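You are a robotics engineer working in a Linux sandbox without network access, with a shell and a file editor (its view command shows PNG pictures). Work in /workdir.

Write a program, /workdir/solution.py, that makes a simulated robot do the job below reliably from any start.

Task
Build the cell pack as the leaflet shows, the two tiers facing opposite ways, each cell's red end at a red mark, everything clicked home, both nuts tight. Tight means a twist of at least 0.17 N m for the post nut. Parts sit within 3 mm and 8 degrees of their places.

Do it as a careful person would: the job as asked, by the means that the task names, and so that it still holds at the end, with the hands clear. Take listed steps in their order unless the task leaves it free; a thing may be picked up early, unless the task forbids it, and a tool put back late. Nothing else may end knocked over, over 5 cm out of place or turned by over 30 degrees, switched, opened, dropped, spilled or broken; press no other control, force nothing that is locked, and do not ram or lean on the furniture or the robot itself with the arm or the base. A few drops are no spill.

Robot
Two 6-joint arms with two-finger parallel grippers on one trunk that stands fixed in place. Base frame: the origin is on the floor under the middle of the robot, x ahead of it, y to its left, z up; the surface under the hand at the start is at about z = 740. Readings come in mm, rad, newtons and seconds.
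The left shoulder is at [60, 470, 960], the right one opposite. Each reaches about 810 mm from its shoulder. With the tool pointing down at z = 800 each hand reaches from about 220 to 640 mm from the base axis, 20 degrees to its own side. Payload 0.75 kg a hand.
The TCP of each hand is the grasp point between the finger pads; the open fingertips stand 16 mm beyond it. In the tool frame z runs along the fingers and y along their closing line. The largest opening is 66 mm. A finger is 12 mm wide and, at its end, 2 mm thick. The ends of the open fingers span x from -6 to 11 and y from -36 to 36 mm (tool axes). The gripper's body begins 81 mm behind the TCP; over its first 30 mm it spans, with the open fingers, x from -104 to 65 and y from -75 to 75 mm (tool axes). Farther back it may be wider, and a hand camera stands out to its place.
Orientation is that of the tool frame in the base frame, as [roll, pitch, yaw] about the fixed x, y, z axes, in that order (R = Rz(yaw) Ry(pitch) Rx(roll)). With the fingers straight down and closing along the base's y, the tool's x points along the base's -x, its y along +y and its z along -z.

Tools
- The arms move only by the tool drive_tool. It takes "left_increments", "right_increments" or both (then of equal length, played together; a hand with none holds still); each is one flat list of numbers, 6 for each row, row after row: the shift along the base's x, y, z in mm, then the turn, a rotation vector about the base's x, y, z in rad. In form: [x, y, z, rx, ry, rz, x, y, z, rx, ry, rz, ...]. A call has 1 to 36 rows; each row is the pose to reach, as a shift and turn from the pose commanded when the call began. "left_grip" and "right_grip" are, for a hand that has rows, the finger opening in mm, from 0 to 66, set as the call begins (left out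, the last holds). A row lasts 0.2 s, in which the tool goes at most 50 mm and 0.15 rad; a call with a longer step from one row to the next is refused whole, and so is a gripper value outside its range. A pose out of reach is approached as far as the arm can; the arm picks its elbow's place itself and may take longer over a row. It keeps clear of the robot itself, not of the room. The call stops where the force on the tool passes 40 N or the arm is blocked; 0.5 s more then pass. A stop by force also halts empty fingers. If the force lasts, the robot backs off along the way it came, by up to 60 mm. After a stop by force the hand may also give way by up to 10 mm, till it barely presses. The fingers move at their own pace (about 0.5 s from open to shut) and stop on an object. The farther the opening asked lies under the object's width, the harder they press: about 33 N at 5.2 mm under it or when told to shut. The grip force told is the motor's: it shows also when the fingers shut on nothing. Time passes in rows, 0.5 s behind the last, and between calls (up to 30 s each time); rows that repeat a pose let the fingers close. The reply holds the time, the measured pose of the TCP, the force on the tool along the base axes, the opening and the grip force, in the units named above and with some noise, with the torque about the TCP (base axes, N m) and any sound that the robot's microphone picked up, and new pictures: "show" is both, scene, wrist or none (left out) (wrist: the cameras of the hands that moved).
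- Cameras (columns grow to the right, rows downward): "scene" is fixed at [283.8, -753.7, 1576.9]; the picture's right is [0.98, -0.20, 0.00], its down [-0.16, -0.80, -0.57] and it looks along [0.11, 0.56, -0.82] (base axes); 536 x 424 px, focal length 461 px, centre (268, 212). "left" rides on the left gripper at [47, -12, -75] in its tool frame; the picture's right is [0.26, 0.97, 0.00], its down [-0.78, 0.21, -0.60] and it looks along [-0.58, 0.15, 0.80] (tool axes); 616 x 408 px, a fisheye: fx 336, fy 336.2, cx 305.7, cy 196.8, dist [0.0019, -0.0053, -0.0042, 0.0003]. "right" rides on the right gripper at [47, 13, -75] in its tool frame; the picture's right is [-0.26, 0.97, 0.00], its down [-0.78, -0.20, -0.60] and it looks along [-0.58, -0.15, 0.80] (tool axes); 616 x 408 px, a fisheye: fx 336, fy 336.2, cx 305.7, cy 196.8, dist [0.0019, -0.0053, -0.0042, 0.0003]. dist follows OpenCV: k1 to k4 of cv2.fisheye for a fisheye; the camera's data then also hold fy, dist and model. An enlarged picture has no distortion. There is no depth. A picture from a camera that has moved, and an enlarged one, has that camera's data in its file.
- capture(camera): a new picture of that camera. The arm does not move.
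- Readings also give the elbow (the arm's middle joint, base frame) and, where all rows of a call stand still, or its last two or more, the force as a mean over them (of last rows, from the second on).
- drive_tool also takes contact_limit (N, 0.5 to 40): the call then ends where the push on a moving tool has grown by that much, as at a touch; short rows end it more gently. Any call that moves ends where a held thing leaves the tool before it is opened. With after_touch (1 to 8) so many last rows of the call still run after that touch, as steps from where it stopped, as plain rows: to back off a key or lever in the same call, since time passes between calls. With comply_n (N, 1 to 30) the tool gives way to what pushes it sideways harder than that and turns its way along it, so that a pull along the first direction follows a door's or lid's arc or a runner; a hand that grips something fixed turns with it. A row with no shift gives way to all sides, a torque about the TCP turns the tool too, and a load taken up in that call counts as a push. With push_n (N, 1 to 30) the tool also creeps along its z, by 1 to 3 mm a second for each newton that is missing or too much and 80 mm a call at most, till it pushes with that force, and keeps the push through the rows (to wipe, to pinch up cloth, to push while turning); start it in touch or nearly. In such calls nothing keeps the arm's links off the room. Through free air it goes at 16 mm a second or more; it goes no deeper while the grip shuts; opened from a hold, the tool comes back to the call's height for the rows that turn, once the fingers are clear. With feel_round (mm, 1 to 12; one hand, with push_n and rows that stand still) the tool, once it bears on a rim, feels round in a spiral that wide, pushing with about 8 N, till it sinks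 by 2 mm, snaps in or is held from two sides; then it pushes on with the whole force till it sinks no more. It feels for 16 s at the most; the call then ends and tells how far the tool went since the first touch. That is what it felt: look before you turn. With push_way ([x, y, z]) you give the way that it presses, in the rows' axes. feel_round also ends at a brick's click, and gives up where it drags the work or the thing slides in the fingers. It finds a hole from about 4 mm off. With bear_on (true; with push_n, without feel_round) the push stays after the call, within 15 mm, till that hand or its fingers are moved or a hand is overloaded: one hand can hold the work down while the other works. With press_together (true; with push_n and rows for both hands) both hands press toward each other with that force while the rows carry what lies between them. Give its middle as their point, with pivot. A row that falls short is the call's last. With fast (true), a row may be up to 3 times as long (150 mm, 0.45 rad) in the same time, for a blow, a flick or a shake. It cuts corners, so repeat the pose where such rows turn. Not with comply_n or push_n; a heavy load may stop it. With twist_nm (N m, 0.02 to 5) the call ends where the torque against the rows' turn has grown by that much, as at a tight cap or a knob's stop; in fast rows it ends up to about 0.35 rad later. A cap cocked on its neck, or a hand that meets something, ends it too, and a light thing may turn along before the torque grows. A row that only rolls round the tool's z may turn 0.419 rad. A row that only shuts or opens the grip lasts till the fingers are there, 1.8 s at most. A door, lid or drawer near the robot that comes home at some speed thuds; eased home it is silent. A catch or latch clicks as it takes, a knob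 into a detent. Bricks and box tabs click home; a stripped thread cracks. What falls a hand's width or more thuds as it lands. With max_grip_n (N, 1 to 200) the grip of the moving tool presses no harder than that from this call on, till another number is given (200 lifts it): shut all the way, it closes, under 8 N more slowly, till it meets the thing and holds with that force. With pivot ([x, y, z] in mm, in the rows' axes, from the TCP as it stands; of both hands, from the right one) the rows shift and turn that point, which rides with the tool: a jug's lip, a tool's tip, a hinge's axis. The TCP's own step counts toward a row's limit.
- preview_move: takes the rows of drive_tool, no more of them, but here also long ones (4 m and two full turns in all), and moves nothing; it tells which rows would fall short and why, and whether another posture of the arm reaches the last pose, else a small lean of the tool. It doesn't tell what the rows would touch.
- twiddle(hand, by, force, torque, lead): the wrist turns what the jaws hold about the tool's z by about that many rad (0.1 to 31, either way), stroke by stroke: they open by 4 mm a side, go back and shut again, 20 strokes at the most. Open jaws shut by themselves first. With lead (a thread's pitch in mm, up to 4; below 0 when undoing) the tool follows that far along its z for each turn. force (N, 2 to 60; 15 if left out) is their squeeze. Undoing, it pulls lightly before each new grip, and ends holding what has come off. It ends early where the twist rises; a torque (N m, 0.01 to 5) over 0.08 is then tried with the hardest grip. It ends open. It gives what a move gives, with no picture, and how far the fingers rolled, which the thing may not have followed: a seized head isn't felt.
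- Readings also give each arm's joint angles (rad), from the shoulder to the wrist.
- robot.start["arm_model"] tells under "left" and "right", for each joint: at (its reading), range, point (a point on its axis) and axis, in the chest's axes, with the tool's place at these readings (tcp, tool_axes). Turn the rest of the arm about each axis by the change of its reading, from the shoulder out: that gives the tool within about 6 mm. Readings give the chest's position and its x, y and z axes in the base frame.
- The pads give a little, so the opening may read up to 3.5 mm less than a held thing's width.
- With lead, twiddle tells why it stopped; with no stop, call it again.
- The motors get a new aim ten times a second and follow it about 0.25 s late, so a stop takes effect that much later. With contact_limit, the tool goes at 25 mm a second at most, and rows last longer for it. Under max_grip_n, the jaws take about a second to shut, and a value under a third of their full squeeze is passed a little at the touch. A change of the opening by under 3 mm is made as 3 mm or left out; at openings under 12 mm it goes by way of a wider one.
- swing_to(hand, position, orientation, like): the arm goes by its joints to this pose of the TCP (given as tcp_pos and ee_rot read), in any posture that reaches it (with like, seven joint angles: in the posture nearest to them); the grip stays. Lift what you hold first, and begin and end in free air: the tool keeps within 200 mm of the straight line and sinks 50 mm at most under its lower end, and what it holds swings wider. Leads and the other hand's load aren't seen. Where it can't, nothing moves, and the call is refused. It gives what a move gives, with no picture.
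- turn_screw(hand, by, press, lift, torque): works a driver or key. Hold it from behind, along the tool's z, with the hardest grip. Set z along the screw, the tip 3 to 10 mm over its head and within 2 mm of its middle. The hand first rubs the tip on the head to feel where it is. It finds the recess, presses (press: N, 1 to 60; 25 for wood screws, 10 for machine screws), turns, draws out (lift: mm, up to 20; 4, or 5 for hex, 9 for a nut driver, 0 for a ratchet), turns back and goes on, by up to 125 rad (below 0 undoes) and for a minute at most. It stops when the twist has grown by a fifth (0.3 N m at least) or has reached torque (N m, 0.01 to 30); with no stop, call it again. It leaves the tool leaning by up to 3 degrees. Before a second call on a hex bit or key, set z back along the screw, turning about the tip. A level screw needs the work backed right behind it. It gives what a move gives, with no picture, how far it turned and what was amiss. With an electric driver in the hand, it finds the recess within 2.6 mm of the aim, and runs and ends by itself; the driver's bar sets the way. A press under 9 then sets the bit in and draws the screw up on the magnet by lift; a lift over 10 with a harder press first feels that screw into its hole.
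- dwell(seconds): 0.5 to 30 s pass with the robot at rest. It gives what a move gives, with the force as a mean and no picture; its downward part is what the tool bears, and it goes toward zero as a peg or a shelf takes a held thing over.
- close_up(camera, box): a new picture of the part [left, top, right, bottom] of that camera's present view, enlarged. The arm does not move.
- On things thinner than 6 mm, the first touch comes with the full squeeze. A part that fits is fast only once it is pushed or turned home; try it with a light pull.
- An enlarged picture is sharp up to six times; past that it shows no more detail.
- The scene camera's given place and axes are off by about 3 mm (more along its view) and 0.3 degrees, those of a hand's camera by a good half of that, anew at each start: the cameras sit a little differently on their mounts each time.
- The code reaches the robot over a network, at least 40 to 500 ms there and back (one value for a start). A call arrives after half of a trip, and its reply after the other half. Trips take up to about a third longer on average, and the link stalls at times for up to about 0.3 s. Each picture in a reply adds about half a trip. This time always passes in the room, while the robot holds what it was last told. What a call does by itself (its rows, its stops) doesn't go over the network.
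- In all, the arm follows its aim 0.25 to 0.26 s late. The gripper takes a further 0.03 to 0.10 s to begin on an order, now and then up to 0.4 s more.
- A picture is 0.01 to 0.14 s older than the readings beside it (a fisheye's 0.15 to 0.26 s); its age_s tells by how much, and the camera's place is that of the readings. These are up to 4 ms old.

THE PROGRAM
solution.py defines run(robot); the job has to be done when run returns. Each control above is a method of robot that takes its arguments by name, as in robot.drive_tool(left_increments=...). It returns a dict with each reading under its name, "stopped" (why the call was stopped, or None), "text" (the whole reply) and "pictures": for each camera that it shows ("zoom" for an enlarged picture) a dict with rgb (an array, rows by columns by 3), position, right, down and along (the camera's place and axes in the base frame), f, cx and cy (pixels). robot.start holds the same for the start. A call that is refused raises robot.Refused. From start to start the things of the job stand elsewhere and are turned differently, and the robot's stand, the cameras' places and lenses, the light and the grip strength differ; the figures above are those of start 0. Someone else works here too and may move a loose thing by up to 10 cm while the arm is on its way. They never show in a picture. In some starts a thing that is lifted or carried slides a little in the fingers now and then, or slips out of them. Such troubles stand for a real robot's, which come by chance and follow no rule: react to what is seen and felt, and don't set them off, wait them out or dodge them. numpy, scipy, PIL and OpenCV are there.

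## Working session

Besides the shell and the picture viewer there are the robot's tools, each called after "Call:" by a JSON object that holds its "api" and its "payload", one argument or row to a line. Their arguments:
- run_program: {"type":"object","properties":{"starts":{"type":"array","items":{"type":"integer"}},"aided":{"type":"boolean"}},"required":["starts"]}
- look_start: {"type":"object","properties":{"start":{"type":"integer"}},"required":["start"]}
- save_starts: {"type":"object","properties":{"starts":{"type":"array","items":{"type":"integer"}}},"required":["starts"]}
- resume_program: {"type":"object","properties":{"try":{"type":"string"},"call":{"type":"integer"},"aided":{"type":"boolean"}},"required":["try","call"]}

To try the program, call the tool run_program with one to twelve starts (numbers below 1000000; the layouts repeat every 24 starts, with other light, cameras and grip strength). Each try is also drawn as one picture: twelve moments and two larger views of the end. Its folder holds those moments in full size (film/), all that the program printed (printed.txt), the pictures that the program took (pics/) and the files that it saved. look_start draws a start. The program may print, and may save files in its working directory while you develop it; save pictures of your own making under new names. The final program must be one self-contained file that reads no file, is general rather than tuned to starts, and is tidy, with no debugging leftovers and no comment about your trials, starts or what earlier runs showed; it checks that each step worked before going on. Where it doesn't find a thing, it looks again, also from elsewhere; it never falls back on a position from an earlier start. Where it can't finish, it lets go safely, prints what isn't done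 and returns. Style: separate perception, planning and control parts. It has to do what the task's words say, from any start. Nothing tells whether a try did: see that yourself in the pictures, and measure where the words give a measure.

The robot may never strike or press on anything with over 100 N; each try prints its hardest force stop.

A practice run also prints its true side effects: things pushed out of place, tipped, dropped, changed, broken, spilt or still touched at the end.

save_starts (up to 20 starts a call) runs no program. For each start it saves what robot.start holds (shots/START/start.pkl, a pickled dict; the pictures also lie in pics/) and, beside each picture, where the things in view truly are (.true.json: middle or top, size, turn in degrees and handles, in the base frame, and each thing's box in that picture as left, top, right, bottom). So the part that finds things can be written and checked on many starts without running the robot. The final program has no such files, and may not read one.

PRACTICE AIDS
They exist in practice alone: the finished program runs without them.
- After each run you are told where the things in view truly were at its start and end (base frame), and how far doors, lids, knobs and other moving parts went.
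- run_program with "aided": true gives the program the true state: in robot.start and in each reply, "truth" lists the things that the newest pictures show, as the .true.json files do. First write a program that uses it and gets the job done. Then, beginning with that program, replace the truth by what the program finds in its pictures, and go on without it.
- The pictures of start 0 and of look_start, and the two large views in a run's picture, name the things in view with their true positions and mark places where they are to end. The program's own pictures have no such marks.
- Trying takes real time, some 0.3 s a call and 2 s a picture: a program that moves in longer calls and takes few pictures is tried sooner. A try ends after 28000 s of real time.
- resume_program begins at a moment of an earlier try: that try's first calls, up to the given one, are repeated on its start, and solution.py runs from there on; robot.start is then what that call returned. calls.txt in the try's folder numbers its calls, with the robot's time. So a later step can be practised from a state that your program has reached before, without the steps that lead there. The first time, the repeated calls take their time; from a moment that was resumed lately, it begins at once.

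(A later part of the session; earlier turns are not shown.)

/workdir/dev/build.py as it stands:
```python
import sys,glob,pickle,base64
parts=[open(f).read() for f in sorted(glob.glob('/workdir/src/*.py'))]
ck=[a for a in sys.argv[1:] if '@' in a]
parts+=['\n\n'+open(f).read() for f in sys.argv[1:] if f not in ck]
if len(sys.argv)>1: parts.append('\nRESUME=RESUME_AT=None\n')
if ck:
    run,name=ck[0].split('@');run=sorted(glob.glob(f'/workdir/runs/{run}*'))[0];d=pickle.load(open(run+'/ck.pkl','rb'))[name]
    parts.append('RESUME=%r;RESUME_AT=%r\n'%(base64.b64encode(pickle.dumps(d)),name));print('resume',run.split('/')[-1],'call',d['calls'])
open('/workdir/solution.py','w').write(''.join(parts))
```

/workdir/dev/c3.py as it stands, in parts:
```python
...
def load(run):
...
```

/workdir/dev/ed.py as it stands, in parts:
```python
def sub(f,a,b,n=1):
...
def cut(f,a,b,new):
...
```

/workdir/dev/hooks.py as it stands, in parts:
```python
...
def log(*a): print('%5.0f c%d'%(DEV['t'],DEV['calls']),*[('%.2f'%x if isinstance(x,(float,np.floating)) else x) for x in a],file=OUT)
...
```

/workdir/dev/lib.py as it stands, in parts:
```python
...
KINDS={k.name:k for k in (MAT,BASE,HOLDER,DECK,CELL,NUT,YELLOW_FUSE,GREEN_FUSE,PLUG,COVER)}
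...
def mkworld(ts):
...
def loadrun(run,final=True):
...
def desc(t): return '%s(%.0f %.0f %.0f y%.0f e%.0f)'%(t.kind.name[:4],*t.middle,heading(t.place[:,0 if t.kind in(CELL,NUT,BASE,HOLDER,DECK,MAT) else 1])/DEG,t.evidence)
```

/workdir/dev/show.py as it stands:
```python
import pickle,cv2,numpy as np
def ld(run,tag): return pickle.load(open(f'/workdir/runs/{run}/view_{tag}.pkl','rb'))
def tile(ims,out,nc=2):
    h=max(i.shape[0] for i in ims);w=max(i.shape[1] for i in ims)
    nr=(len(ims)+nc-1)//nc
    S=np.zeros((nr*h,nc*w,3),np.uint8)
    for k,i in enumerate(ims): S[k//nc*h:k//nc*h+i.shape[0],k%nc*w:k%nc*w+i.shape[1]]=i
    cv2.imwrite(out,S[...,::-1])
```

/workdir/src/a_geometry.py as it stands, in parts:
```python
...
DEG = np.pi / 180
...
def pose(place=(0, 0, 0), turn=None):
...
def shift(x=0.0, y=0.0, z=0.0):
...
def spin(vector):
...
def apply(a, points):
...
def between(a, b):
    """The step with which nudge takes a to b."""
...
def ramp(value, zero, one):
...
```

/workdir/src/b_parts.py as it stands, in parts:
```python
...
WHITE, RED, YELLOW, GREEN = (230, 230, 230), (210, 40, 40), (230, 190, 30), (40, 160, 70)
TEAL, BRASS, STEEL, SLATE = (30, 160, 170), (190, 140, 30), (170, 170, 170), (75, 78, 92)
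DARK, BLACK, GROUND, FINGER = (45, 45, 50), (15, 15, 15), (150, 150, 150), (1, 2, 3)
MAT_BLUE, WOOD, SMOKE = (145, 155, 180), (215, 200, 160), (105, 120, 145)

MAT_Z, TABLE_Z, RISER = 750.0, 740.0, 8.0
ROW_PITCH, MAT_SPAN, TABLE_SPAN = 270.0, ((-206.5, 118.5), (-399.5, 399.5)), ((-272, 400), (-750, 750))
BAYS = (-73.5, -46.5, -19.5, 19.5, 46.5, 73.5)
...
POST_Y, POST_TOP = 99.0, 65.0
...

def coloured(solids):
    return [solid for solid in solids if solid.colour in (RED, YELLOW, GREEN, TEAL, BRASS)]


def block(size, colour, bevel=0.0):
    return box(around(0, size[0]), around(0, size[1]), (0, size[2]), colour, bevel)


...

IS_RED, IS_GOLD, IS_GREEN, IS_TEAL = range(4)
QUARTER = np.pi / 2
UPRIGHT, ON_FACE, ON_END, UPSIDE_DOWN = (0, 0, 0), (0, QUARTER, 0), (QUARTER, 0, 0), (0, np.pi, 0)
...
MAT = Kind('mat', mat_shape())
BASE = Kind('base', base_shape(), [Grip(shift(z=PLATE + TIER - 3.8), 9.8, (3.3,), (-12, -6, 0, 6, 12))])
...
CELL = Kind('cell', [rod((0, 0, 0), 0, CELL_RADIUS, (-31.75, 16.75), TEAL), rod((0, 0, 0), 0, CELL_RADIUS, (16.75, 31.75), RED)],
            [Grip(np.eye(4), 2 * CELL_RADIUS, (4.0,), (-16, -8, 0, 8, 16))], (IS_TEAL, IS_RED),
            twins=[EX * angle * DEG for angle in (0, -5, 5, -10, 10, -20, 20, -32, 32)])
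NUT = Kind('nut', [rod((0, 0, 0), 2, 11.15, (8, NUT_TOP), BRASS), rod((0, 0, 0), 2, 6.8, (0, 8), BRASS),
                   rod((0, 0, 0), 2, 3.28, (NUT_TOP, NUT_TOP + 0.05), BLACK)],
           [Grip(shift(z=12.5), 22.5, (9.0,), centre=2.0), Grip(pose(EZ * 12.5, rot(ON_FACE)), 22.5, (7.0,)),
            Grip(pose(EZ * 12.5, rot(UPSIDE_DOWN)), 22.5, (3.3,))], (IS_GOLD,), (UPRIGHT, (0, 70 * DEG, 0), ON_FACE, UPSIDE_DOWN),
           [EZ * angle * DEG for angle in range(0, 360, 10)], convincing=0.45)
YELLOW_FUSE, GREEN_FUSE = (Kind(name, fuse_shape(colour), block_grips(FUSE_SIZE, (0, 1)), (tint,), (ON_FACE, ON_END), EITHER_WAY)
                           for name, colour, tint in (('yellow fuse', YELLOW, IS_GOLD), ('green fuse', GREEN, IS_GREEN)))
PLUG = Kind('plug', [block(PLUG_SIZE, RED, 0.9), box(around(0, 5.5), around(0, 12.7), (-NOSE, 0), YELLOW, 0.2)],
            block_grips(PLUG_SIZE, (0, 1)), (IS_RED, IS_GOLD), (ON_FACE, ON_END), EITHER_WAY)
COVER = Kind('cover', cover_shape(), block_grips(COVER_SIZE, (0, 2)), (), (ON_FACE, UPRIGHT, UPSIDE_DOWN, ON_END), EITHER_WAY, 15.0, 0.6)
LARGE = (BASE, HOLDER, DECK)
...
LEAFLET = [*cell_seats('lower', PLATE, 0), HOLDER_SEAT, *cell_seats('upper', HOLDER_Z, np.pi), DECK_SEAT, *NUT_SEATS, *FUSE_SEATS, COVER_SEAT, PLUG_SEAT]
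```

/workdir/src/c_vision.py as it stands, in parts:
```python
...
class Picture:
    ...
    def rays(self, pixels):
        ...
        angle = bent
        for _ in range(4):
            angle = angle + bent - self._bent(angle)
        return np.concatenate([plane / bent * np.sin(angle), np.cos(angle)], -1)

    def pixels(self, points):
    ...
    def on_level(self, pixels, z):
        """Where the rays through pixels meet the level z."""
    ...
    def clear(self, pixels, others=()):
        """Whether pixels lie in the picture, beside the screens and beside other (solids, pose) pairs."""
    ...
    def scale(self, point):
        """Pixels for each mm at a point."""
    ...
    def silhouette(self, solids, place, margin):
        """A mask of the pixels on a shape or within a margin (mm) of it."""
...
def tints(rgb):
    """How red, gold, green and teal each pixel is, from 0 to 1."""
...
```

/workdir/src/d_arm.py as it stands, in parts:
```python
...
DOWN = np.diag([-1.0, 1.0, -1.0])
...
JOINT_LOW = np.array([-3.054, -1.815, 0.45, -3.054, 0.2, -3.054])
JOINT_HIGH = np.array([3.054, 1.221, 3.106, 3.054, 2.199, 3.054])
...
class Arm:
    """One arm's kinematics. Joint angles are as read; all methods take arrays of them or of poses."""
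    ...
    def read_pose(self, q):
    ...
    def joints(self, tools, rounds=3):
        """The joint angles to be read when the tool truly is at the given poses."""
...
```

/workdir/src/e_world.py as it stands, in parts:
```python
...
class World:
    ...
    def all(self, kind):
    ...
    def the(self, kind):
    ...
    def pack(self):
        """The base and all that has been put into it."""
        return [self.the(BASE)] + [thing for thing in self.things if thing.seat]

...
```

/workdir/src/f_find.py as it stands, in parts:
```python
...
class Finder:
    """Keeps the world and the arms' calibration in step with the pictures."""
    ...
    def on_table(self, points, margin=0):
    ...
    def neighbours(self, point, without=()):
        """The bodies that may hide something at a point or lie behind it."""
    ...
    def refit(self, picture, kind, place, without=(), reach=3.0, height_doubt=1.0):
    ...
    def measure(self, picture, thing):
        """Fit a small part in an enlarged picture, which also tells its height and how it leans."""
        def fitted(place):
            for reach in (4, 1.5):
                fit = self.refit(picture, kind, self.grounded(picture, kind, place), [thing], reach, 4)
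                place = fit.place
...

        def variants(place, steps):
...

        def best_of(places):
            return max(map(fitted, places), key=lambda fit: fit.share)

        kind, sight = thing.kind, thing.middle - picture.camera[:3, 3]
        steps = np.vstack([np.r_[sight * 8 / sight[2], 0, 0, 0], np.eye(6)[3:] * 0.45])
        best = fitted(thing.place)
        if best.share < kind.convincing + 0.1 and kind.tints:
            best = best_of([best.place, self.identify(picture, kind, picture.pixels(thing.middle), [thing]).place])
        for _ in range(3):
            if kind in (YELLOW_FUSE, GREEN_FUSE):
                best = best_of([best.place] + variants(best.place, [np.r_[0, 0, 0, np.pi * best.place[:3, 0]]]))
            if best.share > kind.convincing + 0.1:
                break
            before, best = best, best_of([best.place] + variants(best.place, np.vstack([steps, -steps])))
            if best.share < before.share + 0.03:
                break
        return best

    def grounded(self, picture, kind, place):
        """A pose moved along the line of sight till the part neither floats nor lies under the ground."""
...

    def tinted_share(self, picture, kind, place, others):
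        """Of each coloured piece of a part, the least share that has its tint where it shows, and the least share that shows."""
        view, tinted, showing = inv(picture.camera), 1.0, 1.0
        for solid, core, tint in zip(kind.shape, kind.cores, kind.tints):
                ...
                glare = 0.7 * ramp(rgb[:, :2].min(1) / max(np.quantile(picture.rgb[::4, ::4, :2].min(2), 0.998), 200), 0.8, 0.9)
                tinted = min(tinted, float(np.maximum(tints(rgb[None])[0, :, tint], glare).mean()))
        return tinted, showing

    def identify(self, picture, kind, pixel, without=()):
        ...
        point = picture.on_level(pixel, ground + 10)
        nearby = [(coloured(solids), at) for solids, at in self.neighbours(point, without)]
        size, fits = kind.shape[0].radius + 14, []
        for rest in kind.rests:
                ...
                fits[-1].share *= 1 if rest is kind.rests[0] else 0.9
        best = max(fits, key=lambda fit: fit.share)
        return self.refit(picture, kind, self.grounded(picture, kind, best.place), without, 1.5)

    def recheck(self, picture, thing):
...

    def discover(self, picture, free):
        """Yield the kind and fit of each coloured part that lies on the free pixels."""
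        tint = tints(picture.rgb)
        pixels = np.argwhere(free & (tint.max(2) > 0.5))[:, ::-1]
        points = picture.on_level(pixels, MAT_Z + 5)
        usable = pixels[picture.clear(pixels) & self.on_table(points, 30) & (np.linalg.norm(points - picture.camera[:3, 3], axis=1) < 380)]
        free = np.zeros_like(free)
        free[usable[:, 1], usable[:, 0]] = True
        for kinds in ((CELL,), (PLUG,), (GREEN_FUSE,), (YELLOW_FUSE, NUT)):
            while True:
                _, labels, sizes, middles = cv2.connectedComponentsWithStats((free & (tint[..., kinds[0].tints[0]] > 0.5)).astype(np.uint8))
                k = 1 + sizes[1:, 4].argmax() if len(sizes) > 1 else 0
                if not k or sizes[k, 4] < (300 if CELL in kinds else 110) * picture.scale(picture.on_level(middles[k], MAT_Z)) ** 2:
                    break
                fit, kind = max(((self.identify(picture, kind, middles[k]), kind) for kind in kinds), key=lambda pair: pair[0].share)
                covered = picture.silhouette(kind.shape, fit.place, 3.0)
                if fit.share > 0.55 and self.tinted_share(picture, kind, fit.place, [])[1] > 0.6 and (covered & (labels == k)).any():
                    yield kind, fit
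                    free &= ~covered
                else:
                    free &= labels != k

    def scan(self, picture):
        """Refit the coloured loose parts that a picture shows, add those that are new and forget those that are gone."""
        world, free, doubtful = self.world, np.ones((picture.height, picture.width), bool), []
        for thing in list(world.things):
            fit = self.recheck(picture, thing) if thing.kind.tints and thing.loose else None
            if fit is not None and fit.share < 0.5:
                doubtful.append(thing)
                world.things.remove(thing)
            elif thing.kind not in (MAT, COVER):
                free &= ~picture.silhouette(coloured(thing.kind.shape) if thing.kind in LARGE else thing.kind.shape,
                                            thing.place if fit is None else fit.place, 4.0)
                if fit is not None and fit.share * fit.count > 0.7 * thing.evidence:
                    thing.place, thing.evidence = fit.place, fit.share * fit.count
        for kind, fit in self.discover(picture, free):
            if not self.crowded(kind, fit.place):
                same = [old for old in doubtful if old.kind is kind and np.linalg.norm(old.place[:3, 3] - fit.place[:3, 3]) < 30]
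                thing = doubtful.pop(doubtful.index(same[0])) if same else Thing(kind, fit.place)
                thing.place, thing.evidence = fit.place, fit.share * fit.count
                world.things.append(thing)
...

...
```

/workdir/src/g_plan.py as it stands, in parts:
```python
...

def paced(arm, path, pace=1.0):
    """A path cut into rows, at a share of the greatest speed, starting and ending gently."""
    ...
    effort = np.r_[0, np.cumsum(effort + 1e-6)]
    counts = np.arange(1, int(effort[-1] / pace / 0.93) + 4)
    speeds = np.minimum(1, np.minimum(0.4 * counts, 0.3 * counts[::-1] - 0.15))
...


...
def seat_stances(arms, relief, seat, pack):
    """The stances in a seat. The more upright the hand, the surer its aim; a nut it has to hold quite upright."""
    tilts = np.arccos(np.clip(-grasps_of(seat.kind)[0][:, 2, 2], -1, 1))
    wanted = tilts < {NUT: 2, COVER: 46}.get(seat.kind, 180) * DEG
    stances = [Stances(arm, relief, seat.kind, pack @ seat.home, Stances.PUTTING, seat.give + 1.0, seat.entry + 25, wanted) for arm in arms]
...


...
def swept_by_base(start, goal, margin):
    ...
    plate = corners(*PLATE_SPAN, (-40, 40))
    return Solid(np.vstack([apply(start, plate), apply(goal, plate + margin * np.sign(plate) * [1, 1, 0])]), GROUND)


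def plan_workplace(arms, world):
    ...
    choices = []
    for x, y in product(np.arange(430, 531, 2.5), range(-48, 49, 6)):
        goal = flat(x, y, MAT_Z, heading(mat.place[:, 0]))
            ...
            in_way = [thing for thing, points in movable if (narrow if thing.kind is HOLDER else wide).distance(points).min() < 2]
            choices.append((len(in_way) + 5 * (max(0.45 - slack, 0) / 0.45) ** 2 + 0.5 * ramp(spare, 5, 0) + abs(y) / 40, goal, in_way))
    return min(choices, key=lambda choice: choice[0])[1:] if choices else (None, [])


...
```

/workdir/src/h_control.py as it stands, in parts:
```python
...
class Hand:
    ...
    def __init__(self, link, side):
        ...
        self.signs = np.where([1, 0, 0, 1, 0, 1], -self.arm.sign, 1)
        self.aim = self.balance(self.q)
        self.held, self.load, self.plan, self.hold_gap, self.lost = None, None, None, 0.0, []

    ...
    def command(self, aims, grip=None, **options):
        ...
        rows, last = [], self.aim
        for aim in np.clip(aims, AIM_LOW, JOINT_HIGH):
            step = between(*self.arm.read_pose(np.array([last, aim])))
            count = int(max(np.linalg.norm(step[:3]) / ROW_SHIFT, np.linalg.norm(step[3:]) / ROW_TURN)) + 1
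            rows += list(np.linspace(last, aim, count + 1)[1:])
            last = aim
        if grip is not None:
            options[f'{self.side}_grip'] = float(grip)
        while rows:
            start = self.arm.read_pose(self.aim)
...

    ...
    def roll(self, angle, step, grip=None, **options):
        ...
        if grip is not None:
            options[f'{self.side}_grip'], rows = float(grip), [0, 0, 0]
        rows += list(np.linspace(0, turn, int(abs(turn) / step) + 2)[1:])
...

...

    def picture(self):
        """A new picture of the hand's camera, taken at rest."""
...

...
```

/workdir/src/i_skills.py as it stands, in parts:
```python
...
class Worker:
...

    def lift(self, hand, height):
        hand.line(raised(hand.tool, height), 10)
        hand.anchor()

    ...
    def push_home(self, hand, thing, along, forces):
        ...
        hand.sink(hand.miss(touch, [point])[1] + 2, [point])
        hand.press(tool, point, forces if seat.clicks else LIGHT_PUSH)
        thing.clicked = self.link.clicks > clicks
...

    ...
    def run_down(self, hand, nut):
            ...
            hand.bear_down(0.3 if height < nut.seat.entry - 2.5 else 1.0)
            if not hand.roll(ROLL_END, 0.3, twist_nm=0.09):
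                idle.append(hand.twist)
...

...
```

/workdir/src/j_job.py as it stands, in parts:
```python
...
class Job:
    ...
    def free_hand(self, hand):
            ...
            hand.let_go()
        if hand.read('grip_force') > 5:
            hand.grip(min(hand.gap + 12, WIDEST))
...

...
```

```bash
cd /workdir; cat dev/ed.py; cat > /tmp/t2.py <<'E'
exec(open('/workdir/dev/lib.py').read())
import re,os
for run in sorted(glob.glob('/workdir/runs/04[012]*')):
    if not os.path.exists(run+'/dev.pkl'): continue
    L=open(run+'/log.txt').read();cs=[(int(c),k) for c,k in re.findall(r' c(\d+)   measure (\w+ fuse)',L)]
    if not cs: continue
    A,pics,W=loadrun(run.split('/')[-1]+'',False) if len(glob.glob(run+'*'))>=1 else None
    for c,k in cs:
        p=[p for p in pics if p.number==c]
        if not p: continue
        p=p[0];w=mkworld(p.world);F=Finder(w,[]);kind=KINDS[k]
        if not w.all(kind): continue
        t=min(w.all(kind),key=lambda t:np.linalg.norm(p.pixels(t.middle)-p.centre))
        def fitted(place):
            for reach in (4,1.5):
                fit=F.refit(p,kind,F.grounded(p,kind,place),[t],reach,4);place=fit.place
            return fit
        a=fitted(t.place);m=apply(a.place,kind.shape[0].middle);b=fitted(shift(*m)@spin(np.pi*a.place[:3,0])@shift(*-m)@a.place)
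        print(run[-11:],c,k[0],'a %.2f %3d tilt %2.0f | b %.2f %3d tilt %2.0f'%(a.share,a.count,np.arccos(abs(a.place[2,0]))/DEG,b.share,b.count,np.arccos(abs(b.place[2,0]))/DEG),'<<<' if (a.share>b.share)!=(a.share**2*a.count>b.share**2*b.count) else '')
E
python3 /tmp/t2.py
```

```text
def sub(f,a,b,n=1):
    f=f if '/' in f else [g for g in __import__('glob').glob('/workdir/src/*.py') if g.split('/')[-1].startswith(f)][0]
    s=open(f).read();assert a in s,(f,a);open(f,'w').write(s.replace(a,b,n))
def cut(f,a,b,new):
    "replace from the text a up to (not including) the text b; b None = end"
    f=f if '/' in f else [g for g in __import__('glob').glob('/workdir/src/*.py') if g.split('/')[-1].startswith(f)][0]
    s=open(f).read();i=s.index(a);j=len(s) if b is None else s.index(b,i+1);open(f,'w').write(s[:i]+new+s[j:])
040_start19 1054 y a 0.96 242 tilt  0 | b 0.44 149 tilt  0 
040_start19 1098 g a 0.95 268 tilt  0 | b 0.50 161 tilt  8 
040_start19 1117 g a 0.99 240 tilt  0 | b 0.55 156 tilt  0 
/040_start3 135 y a 0.98 277 tilt  0 | b 0.66 174 tilt  8 
/041_start0 961 y a 0.85 281 tilt  1 | b 0.78 208 tilt  3 
/041_start0 999 g a 0.91 249 tilt 21 | b 0.44 151 tilt 21 
/041_start0 1003 g a 0.92 283 tilt 21 | b 0.52 134 tilt 21 
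/041_start0 1023 g a 0.95 210 tilt  0 | b 0.44 145 tilt  0 
/041_start1 96 g a 0.97 286 tilt  1 | b 0.50 132 tilt 13 
041_start10 161 g a 0.94 253 tilt  0 | b 0.58 149 tilt  8 
041_start10 221 y a 0.97 277 tilt  1 | b 0.46 114 tilt  9 
041_start10 964 y a 0.37  63 tilt  6 | b 0.27  76 tilt  8 
041_start10 968 y a 0.51  85 tilt 20 | b 0.44 107 tilt 15 
041_start10 972 y a 0.46  90 tilt 34 | b 0.22  57 tilt 17 
041_start10 976 y a 0.18  52 tilt 17 | b 0.66 114 tilt 10 
041_start10 1047 y a 0.21  38 tilt 86 | b 0.23  84 tilt 78 
041_start10 1051 y a 0.01  16 tilt 90 | b 0.02  20 tilt 86 
041_start10 1055 y a 0.19  29 tilt 89 | b 0.15  35 tilt 88 
041_start10 1059 y a 0.03  20 tilt 87 | b 0.07  25 tilt 90 
041_start10 1257 y a 0.04   8 tilt 86 | b 0.14  40 tilt 89 
041_start10 1261 y a 0.01  12 tilt  2 | b 0.00   6 tilt  4 
041_start10 1265 y a 0.30  39 tilt 87 | b 0.34  67 tilt 80 
041_start10 1269 y a 0.12  34 tilt 89 | b 0.23  51 tilt 84 
041_start10 1468 y a 0.20  38 tilt 85 | b 0.27  72 tilt 76 
041_start10 1472 y a 0.01   9 tilt  3 | b 0.07  19 tilt  1 
041_start10 1476 y a 0.20  26 tilt 89 | b 0.16  31 tilt 82 
041_start10 1480 y a 0.16  40 tilt 89 | b 0.44  92 tilt 83 
041_start19 1041 y a 0.93 211 tilt  0 | b 0.53 151 tilt  0 
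041_start19 1266 g a 0.95 287 tilt  0 | b 0.50 160 tilt  8 
041_start19 1288 g a 0.94 266 tilt  0 | b 0.57 155 tilt 12 
/041_start2 143 y a 0.99 347 tilt  0 | b 0.78 181 tilt  1 
/041_start2 963 y a 0.99 225 tilt  0 | b 0.48 145 tilt  0 
/041_start2 1086 g a 0.92 264 tilt  0 | b 0.59 119 tilt  1 
/041_start4 97 g a 0.97 271 tilt  1 | b 0.59 153 tilt  9 
/041_start4 930 y a 0.97 226 tilt  0 | b 0.53 131 tilt  8 
/041_start4 965 g a 0.98 224 tilt  1 | b 0.58 147 tilt  1 
/041_start6 123 g a 0.94 243 tilt  1 | b 0.53 140 tilt  9 
/041_start8 125 y a 0.97 266 tilt  0 | b 0.60 155 tilt  9 
/042_start1 974 y a 0.97 167 tilt 25 | b 0.44 111 tilt 25 
/042_start1 984 y a 0.89 286 tilt 24 | b 0.51 158 tilt 25 
/042_start1 1018 g a 0.69 229 tilt  0 | b 0.34 121 tilt 11 
042_start10 152 g a 0.96 263 tilt  0 | b 0.61 160 tilt  8 
042_start10 190 y a 0.98 286 tilt  1 | b 0.76 179 tilt  0 
042_start10 935 y a 0.99 217 tilt  0 | b 0.46 138 tilt  0 
042_start10 969 g a 0.68 200 tilt  0 | b 0.30 131 tilt  7 
042_start14 899 y a 0.97 317 tilt  0 | b 0.60 209 tilt  2 
042_start14 940 g a 0.94 232 tilt  0 | b 0.43 130 tilt 12 
042_start15 153 y a 0.97 273 tilt  0 | b 0.62 158 tilt  8 
042_start15 212 g a 0.98 249 tilt  0 | b 0.62 126 tilt 18 
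042_start15 977 y a 0.73 234 tilt  8 | b 0.84 147 tilt 27 <<<
042_start15 981 y a 0.80 129 tilt 24 | b 0.45 124 tilt 25 
042_start15 985 y a 0.67 222 tilt  8 | b 0.84 146 tilt 26 
042_start15 989 y a 0.83 134 tilt 24 | b 0.48 128 tilt 25 
/042_start6 134 g a 0.88 344 tilt  0 | b 0.65 149 tilt  0 
/042_start8 129 y a 0.98 293 tilt  1 | b 0.58 152 tilt  7 
/042_start8 931 y a 0.88 312 tilt  3 | b 0.74 161 tilt  1 
/042_start8 952 y a 0.96 234 tilt  0 | b 0.43 145 tilt  0 
/042_start8 991 g a 0.94 207 tilt 28 | b 0.52 142 tilt 28 
```

```bash
cd /workdir; cat > /tmp/e3.py <<'E'
import sys;sys.path.insert(0,'/workdir/dev')
from ed import *
# fuse orientation
cut('f','        def best_of(places):','    def grounded','''        def best_of(places):
            return max(map(fitted, places), key=lambda fit: fit.share * (fit.count if bladed else 1))

        kind, sight, bladed = thing.kind, thing.middle - picture.camera[:3, 3], thing.kind in (YELLOW_FUSE, GREEN_FUSE)
        steps = np.vstack([np.r_[sight * 8 / sight[2], 0, 0, 0], np.eye(6)[3:] * 0.45])
        best = fitted(thing.place)
        if bladed or (best.share < kind.convincing + 0.1 and kind.tints):
            best = best_of([best.place, self.identify(picture, kind, picture.pixels(thing.middle), [thing]).place])
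        for _ in range(3):
            if bladed:
                best = best_of([best.place] + variants(best.place, [np.r_[0, 0, 0, np.pi * best.place[:3, 0]]]))
            if best.share > kind.convincing + 0.1:
                break
            before, best = best, best_of([best.place] + variants(best.place, np.vstack([steps, -steps])))
            if best.share < before.share + 0.03:
                break
        return best

''')
sub('f','''"""Fit a small part in an enlarged picture, which also tells its height and how it leans."""''','''"""Fit a small part in an enlarged picture, which also tells its height and how it leans.

        A fuse's blades show faintly, so of its poses the one counts that explains the most edges, not the one that hides them.
        """''')
sub('f','''        best = max(fits, key=lambda fit: fit.share)
        return self.refit(picture, kind, self.grounded''','''        best = max(fits, key=lambda fit: fit.share)
        return self.refit(picture, kind, self.grounded''')
# rows
cut('h','        for aim in np.clip(aims, AIM_LOW, JOINT_HIGH):','        if grip is not None:\n            options[f\'{self.side}_grip\'] = float(grip)\n        while','''        for aim in np.clip(aims, AIM_LOW, JOINT_HIGH):
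            count = 1
            while row_efforts(self.arm, np.linspace(last, aim, count + 1)).max() > 1:
                count += 1
            rows += list(np.linspace(last, aim, count + 1)[1:])
            last = aim
''')
cut('g','def paced(','    counts = np.arange','''def row_efforts(arm, path):
    """How many rows each step of a path of joint angles needs at the greatest speed."""
    tools = arm.read_pose(path)
    steps = np.array([between(a, b) for a, b in zip(tools, tools[1:])])
    return np.maximum(np.linalg.norm(steps[:, :3], axis=1) / ROW_SHIFT, np.linalg.norm(steps[:, 3:], axis=1) / ROW_TURN)


def paced(arm, path, pace=1.0):
    """A path cut into rows, at a share of the greatest speed, starting and ending gently."""
    effort = np.r_[0, np.cumsum(row_efforts(arm, path) + 1e-6)]
''')
# jammed fingers
sub('h','''            options[f'{self.side}_grip'] = float(grip)
        while''','''            options[f'{self.side}_grip'] = self.opening = float(grip)
        while''')
sub('h','''            options[f'{self.side}_grip'], rows = float(grip), [0, 0, 0]''','''            options[f'{self.side}_grip'] = self.opening = float(grip)
            rows = [0, 0, 0]''')
sub('h','''        self.aim = self.balance(self.q)
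        self.held''','''        self.aim, self.opening = self.balance(self.q), self.gap
        self.held''')
sub('h','''    def picture(self):''','''    def unjam(self):
        """Narrow fingers that could not open as far as told: they are wedged, and would take along what is round them."""
        if self.gap < self.opening - 0.5:
            self.grip(min(self.opening - 3, self.gap))

    def picture(self):''')
sub('i','''    def lift(self, hand, height):
''','''    def lift(self, hand, height):
        hand.unjam()
''')
sub('j',"if hand.read('grip_force') > 5:","if hand.gap > hand.opening + 3:")
# nut
sub('i',"hand.roll(ROLL_END, 0.3, twist_nm=0.09)","hand.roll(ROLL_END, 0.3 if height > 2.2 else 0.165, twist_nm=0.09)")
# blocked push
sub('i','''        hand.press(tool, point, forces if''','''        if hand.miss(tool, [point])[1] > seat.entry - seat.bite + 1.5:
            self.unseat(thing)
        hand.press(tool, point, forces if''')
# cover upright
sub('g','{NUT: 2, COVER: 46}','{NUT: 2, COVER: 16}')
sub('g','a nut it has to hold quite upright','a nut and the cover it has to hold from above')
sub('j','''        for _ in range(4):
            hand = self.take(lambda''','''        for _ in range(6):
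            hand = self.take(lambda''')
# workplace
sub('g','range(-48, 49, 6)','range(-72, 73, 6)')
sub('g','''np.vstack([apply(start, plate), apply''','''np.vstack([apply(start, plate - 3 * np.sign(plate)), apply''')
E
python3 /tmp/e3.py; cat > /tmp/t1.py <<'E'
exec(open('/workdir/dev/lib.py').read())
import os
for r in sorted(glob.glob('/workdir/runs/04[12]*')):
    if not os.path.exists(r+'/ck.pkl'): continue
    C=pickle.load(open(r+'/ck.pkl','rb'))['looked'];W=mkworld([(n,t['place'],None) for n,t in C['things']]);arms=[]
    for s,v in C['hands'].items(): arms.append(Arm(s,v['arm'][0]));arms[-1].errors=v['arm'][1]
    goal,way=plan_workplace(arms,W)
    tools = [pose(apply(goal, (0, arm.sign * POST_Y, POST_TOP + 15)), DOWN) for arm in arms]
    print(r[-11:],desc(W.the(BASE)),goal[:2,3],np.array([arm.joints(tool, 1)[2] - JOINT_LOW[2] for arm, tool in zip(arms, tools)]),[t.kind.name for t in way])
E
python3 /tmp/t1.py
```

```text
/041_start0 base(526 -120 759 y-0 e0) [490.   0.] [0.41 0.42] ['upper holder', 'cell', 'plug']
/041_start1 base(532 56 759 y2 e0) [462.5  36. ] [0.79 0.33] ['green fuse', 'cover']
041_start10 base(564 47 759 y0 e0) [462.5  24. ] [0.71 0.45] ['plug', 'green fuse', 'nut', 'yellow fuse']
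041_start19 base(527 -30 759 y1 e0) [490.  -6.] [0.39 0.44] ['plug', 'cover']
/041_start2 base(529 -106 759 y1 e0) [507.5   0. ] [0.27 0.26] ['upper holder', 'cell', 'yellow fuse']
/041_start4 base(528 -58 759 y-1 e0) [492.5   0. ] [0.39 0.44] ['upper holder', 'green fuse', 'cover']
/041_start6 base(572 45 759 y-1 e0) [467.5  18. ] [0.66 0.47] ['green fuse', 'cover']
/041_start8 base(535 -48 759 y-1 e0) [495.   0.] [0.37 0.38] ['upper holder', 'yellow fuse']
/042_start1 base(532 56 759 y2 e0) [472.5  30. ] [0.71 0.29] ['cover']
042_start10 base(565 48 759 y0 e0) [462.5  24. ] [0.71 0.46] ['green fuse', 'plug', 'yellow fuse', 'nut']
042_start11 base(571 -78 759 y-0 e0) [510.   0.] [0.24 0.27] ['upper holder', 'cell', 'cell', 'cover']
042_start12 base(583 -103 759 y-0 e0) [520.   0.] [0.12 0.15] ['upper holder', 'cell', 'plug']
042_start14 base(537 29 759 y-1 e0) [490.   6.] [0.43 0.39] ['plug', 'nut', 'cover']
042_start15 base(572 -15 759 y1 e0) [467.5   0. ] [0.59 0.57] ['green fuse', 'yellow fuse', 'nut', 'cover']
/042_start6 base(573 45 759 y-1 e0) [467.5  18. ] [0.66 0.47] ['green fuse', 'cover']
/042_start8 base(534 -48 759 y-1 e0) [495.   0.] [0.37 0.37] ['upper holder', 'yellow fuse']
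```

```bash
cd /workdir; cat > /tmp/e4.py <<'E'
import sys;sys.path.insert(0,'/workdir/dev')
from ed import *
sub('g','len(in_way) + 5 * (max(0.45 - slack, 0) / 0.45) ** 2 + 0.5 * ramp(spare, 5, 0) + abs(y) / 40','len(in_way) + 40 * max(0.45 - slack, 0) ** 2 + 0.5 * ramp(spare, 5, 0) + abs(y) / 50')
cut('b','def coloured(','def block(','''def tinted(solids, tints):
    return [solid for solid in solids if TINT_OF.get(solid.colour) in tints]


''')
sub('b','IS_RED, IS_GOLD, IS_GREEN, IS_TEAL = range(4)\n','')
sub('b','''(105, 120, 145)
''','''(105, 120, 145)
IS_RED, IS_GOLD, IS_GREEN, IS_TEAL = range(4)
TINT_OF = {RED: IS_RED, YELLOW: IS_GOLD, BRASS: IS_GOLD, GREEN: IS_GREEN, TEAL: IS_TEAL}
''')
sub('f','''        nearby = [(coloured(solids), at) for solids, at in self.neighbours(point, without)]
''','''        nearby = [([solid for solid in tinted(solids, kind.tints) if apply(at, solid.points)[:, 2].max() > ground - 3], at)
                  for solids, at in self.neighbours(point, without)]
''')
cut('f','    def discover(','        for kind, fit in self.discover','''    def discover(self, picture, free):
        """Yield the kind and fit of each coloured part that lies on the pixels that are free for its tint."""
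        free = free & (tints(picture.rgb) > 0.5)
        pixels = np.argwhere(free.any(2))[:, ::-1]
        points = picture.on_level(pixels, MAT_Z + 5)
        usable = picture.clear(pixels) & self.on_table(points, 30) & (np.linalg.norm(points - picture.camera[:3, 3], axis=1) < 380)
        free[pixels[~usable, 1], pixels[~usable, 0]] = False
        for kinds in ((CELL,), (PLUG,), (GREEN_FUSE,), (YELLOW_FUSE, NUT)):
            while True:
                _, labels, sizes, middles = cv2.connectedComponentsWithStats(free[..., kinds[0].tints[0]].astype(np.uint8))
                k = 1 + sizes[1:, 4].argmax() if len(sizes) > 1 else 0
                if not k or sizes[k, 4] < (300 if CELL in kinds else 110) * picture.scale(picture.on_level(middles[k], MAT_Z)) ** 2:
                    break
                fit, kind = max(((self.identify(picture, kind, middles[k]), kind) for kind in kinds), key=lambda pair: pair[0].share)
                covered = picture.silhouette(kind.shape, fit.place, 3.0)
                if fit.share > 0.55 and self.tinted_share(picture, kind, fit.place, [])[1] > 0.6 and (covered & (labels == k)).any():
                    yield kind, fit
                    free[covered] = False
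                else:
                    free[labels == k] = False

    @staticmethod
    def account_for(picture, free, thing, place):
        """Strike out of the pixels that are free for each tint those of a known thing; a seated plate hides what is under it."""
        if thing.kind not in LARGE:
            free[picture.silhouette(thing.kind.shape, place, 4.0)] = False
            return
        if thing.seat:
            free[picture.silhouette(thing.kind.shape[:1], place, 0)] = True
        for tint in range(free.shape[2]):
            free[picture.silhouette(tinted(thing.kind.shape, [tint]), place, 4.0), tint] = False

    def scan(self, picture):
        """Refit the coloured loose parts that a picture shows, add those that are new and forget those that are gone."""
        world, free, doubtful = self.world, np.ones((picture.height, picture.width, 4), bool), []
        for thing in world.pack() + [thing for thing in world.things if thing not in world.pack()]:
            fit = self.recheck(picture, thing) if thing.kind.tints and thing.loose else None
            if fit is not None and fit.share < 0.5:
                doubtful.append(thing)
                world.things.remove(thing)
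            elif thing.kind not in (MAT, COVER):
                self.account_for(picture, free, thing, thing.place if fit is None else fit.place)
                if fit is not None and fit.share * fit.count > 0.7 * thing.evidence:
                    thing.place, thing.evidence = fit.place, fit.share * fit.count
''')
sub('e','''        """The base and all that has been put into it."""
        return [self.the(BASE)] + [thing for thing in self.things if thing.seat]''','''        """The base and all that has been put into it, from the bottom up."""
        return [self.the(BASE)] + sorted((thing for thing in self.things if thing.seat), key=lambda thing: LEAFLET.index(thing.seat))''')
sub('f','view, tinted, showing = inv','view, coloured, showing = inv')
sub('f','tinted = min(tinted, float(','coloured = min(coloured, float(')
sub('f','return tinted, showing','return coloured, showing')
sub('b','def tinted(solids, tints):','def with_tints(solids, wanted):')
sub('b','TINT_OF.get(solid.colour) in tints','TINT_OF.get(solid.colour) in wanted')
sub('f','for solid in tinted(solids','for solid in with_tints(solids')
sub('f','silhouette(tinted(','silhouette(with_tints(')
E
python3 /tmp/e4.py; grep -n "coloured(" src/*.py dev/hooks.py; cat > /tmp/t3.py <<'E'
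exec(open('/workdir/dev/lib.py').read())
import time
A,pics,W=loadrun('042_start15',False)
for p in pics:
    if 1040<p.number<1130 and p.dist is not None:
        w=mkworld([x for x in p.world if x[0]!='yellow fuse']);F=Finder(w,[]);old=list(w.things);t=time.time();F.scan(p)
        print(p.number,'%.1f'%(time.time()-t),[desc(t) for t in w.things if t not in old],[desc(t) for t in old if t not in w.things])
A,pics,W=loadrun('042_start15',False)
for p in pics:
    if p.number in (977,981,985,989):
        w=mkworld(p.world);F=Finder(w,[]);t=w.the(YELLOW_FUSE);f=F.measure(p,t);t.place=f.place;print(desc(t),f.share,f.count,np.arccos(abs(f.place[2,0]))/DEG,f.place[:3,2])
E
python3 /tmp/t3.py
```

```text
1046 0.7 [] []
1047 0.7 [] []
1051 0.7 ['yell(485 28 816 y-88 e34)'] []
1052 0.7 ['yell(485 27 816 y-88 e35)'] []
1056 0.0 [] []
1057 0.0 [] []
1064 0.7 ['yell(483 25 819 y92 e22)'] []
1067 0.8 [] []
1070 0.8 ['yell(488 26 816 y-88 e49)'] []
1073 0.1 [] []
1076 0.8 [] []
1079 0.0 [] []
1082 0.0 [] []
1085 0.0 [] []
1088 0.0 [] []
1091 0.0 [] []
1094 0.0 [] []
1098 0.0 [] []
1102 0.0 [] []
1105 0.7 [] []
1108 0.0 [] []
1111 0.0 [] []
1114 0.8 ['yell(488 26 816 y-89 e42)'] []
1117 0.8 ['yell(489 30 818 y91 e19)'] []
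1120 1.1 [] []
1125 0.1 [] []
1128 0.1 [] []
yell(497 -187 754 y-180 e0) 0.7544539116963594 241 8.362914312308252 [-0.01  0.99 -0.15]
yell(497 -187 754 y-180 e0) 0.8573584905660377 319 0.24364302243717337 [-0.  1. -0.]
yell(497 -187 755 y-180 e0) 0.8348982785602503 301 0.7358683359099808 [-0.    1.   -0.01]
yell(497 -187 755 y-180 e0) 0.8523845571536712 314 0.24636276856801087 [-0.01  1.   -0.  ]
```

```bash
cd /workdir; python3 dev/build.py && timeout 400 python3 dev/mock.py 2>&1 | tail -2 | cut -c1-100; python3 dev/build.py dev/hooks.py dev/x6.py
```

```text
Not done: lower cell 6, lower cell 5, lower cell 1, lower cell 2, lower cell 3, lower cell 4, upper 
mock ok 53 95.30000000000001
```

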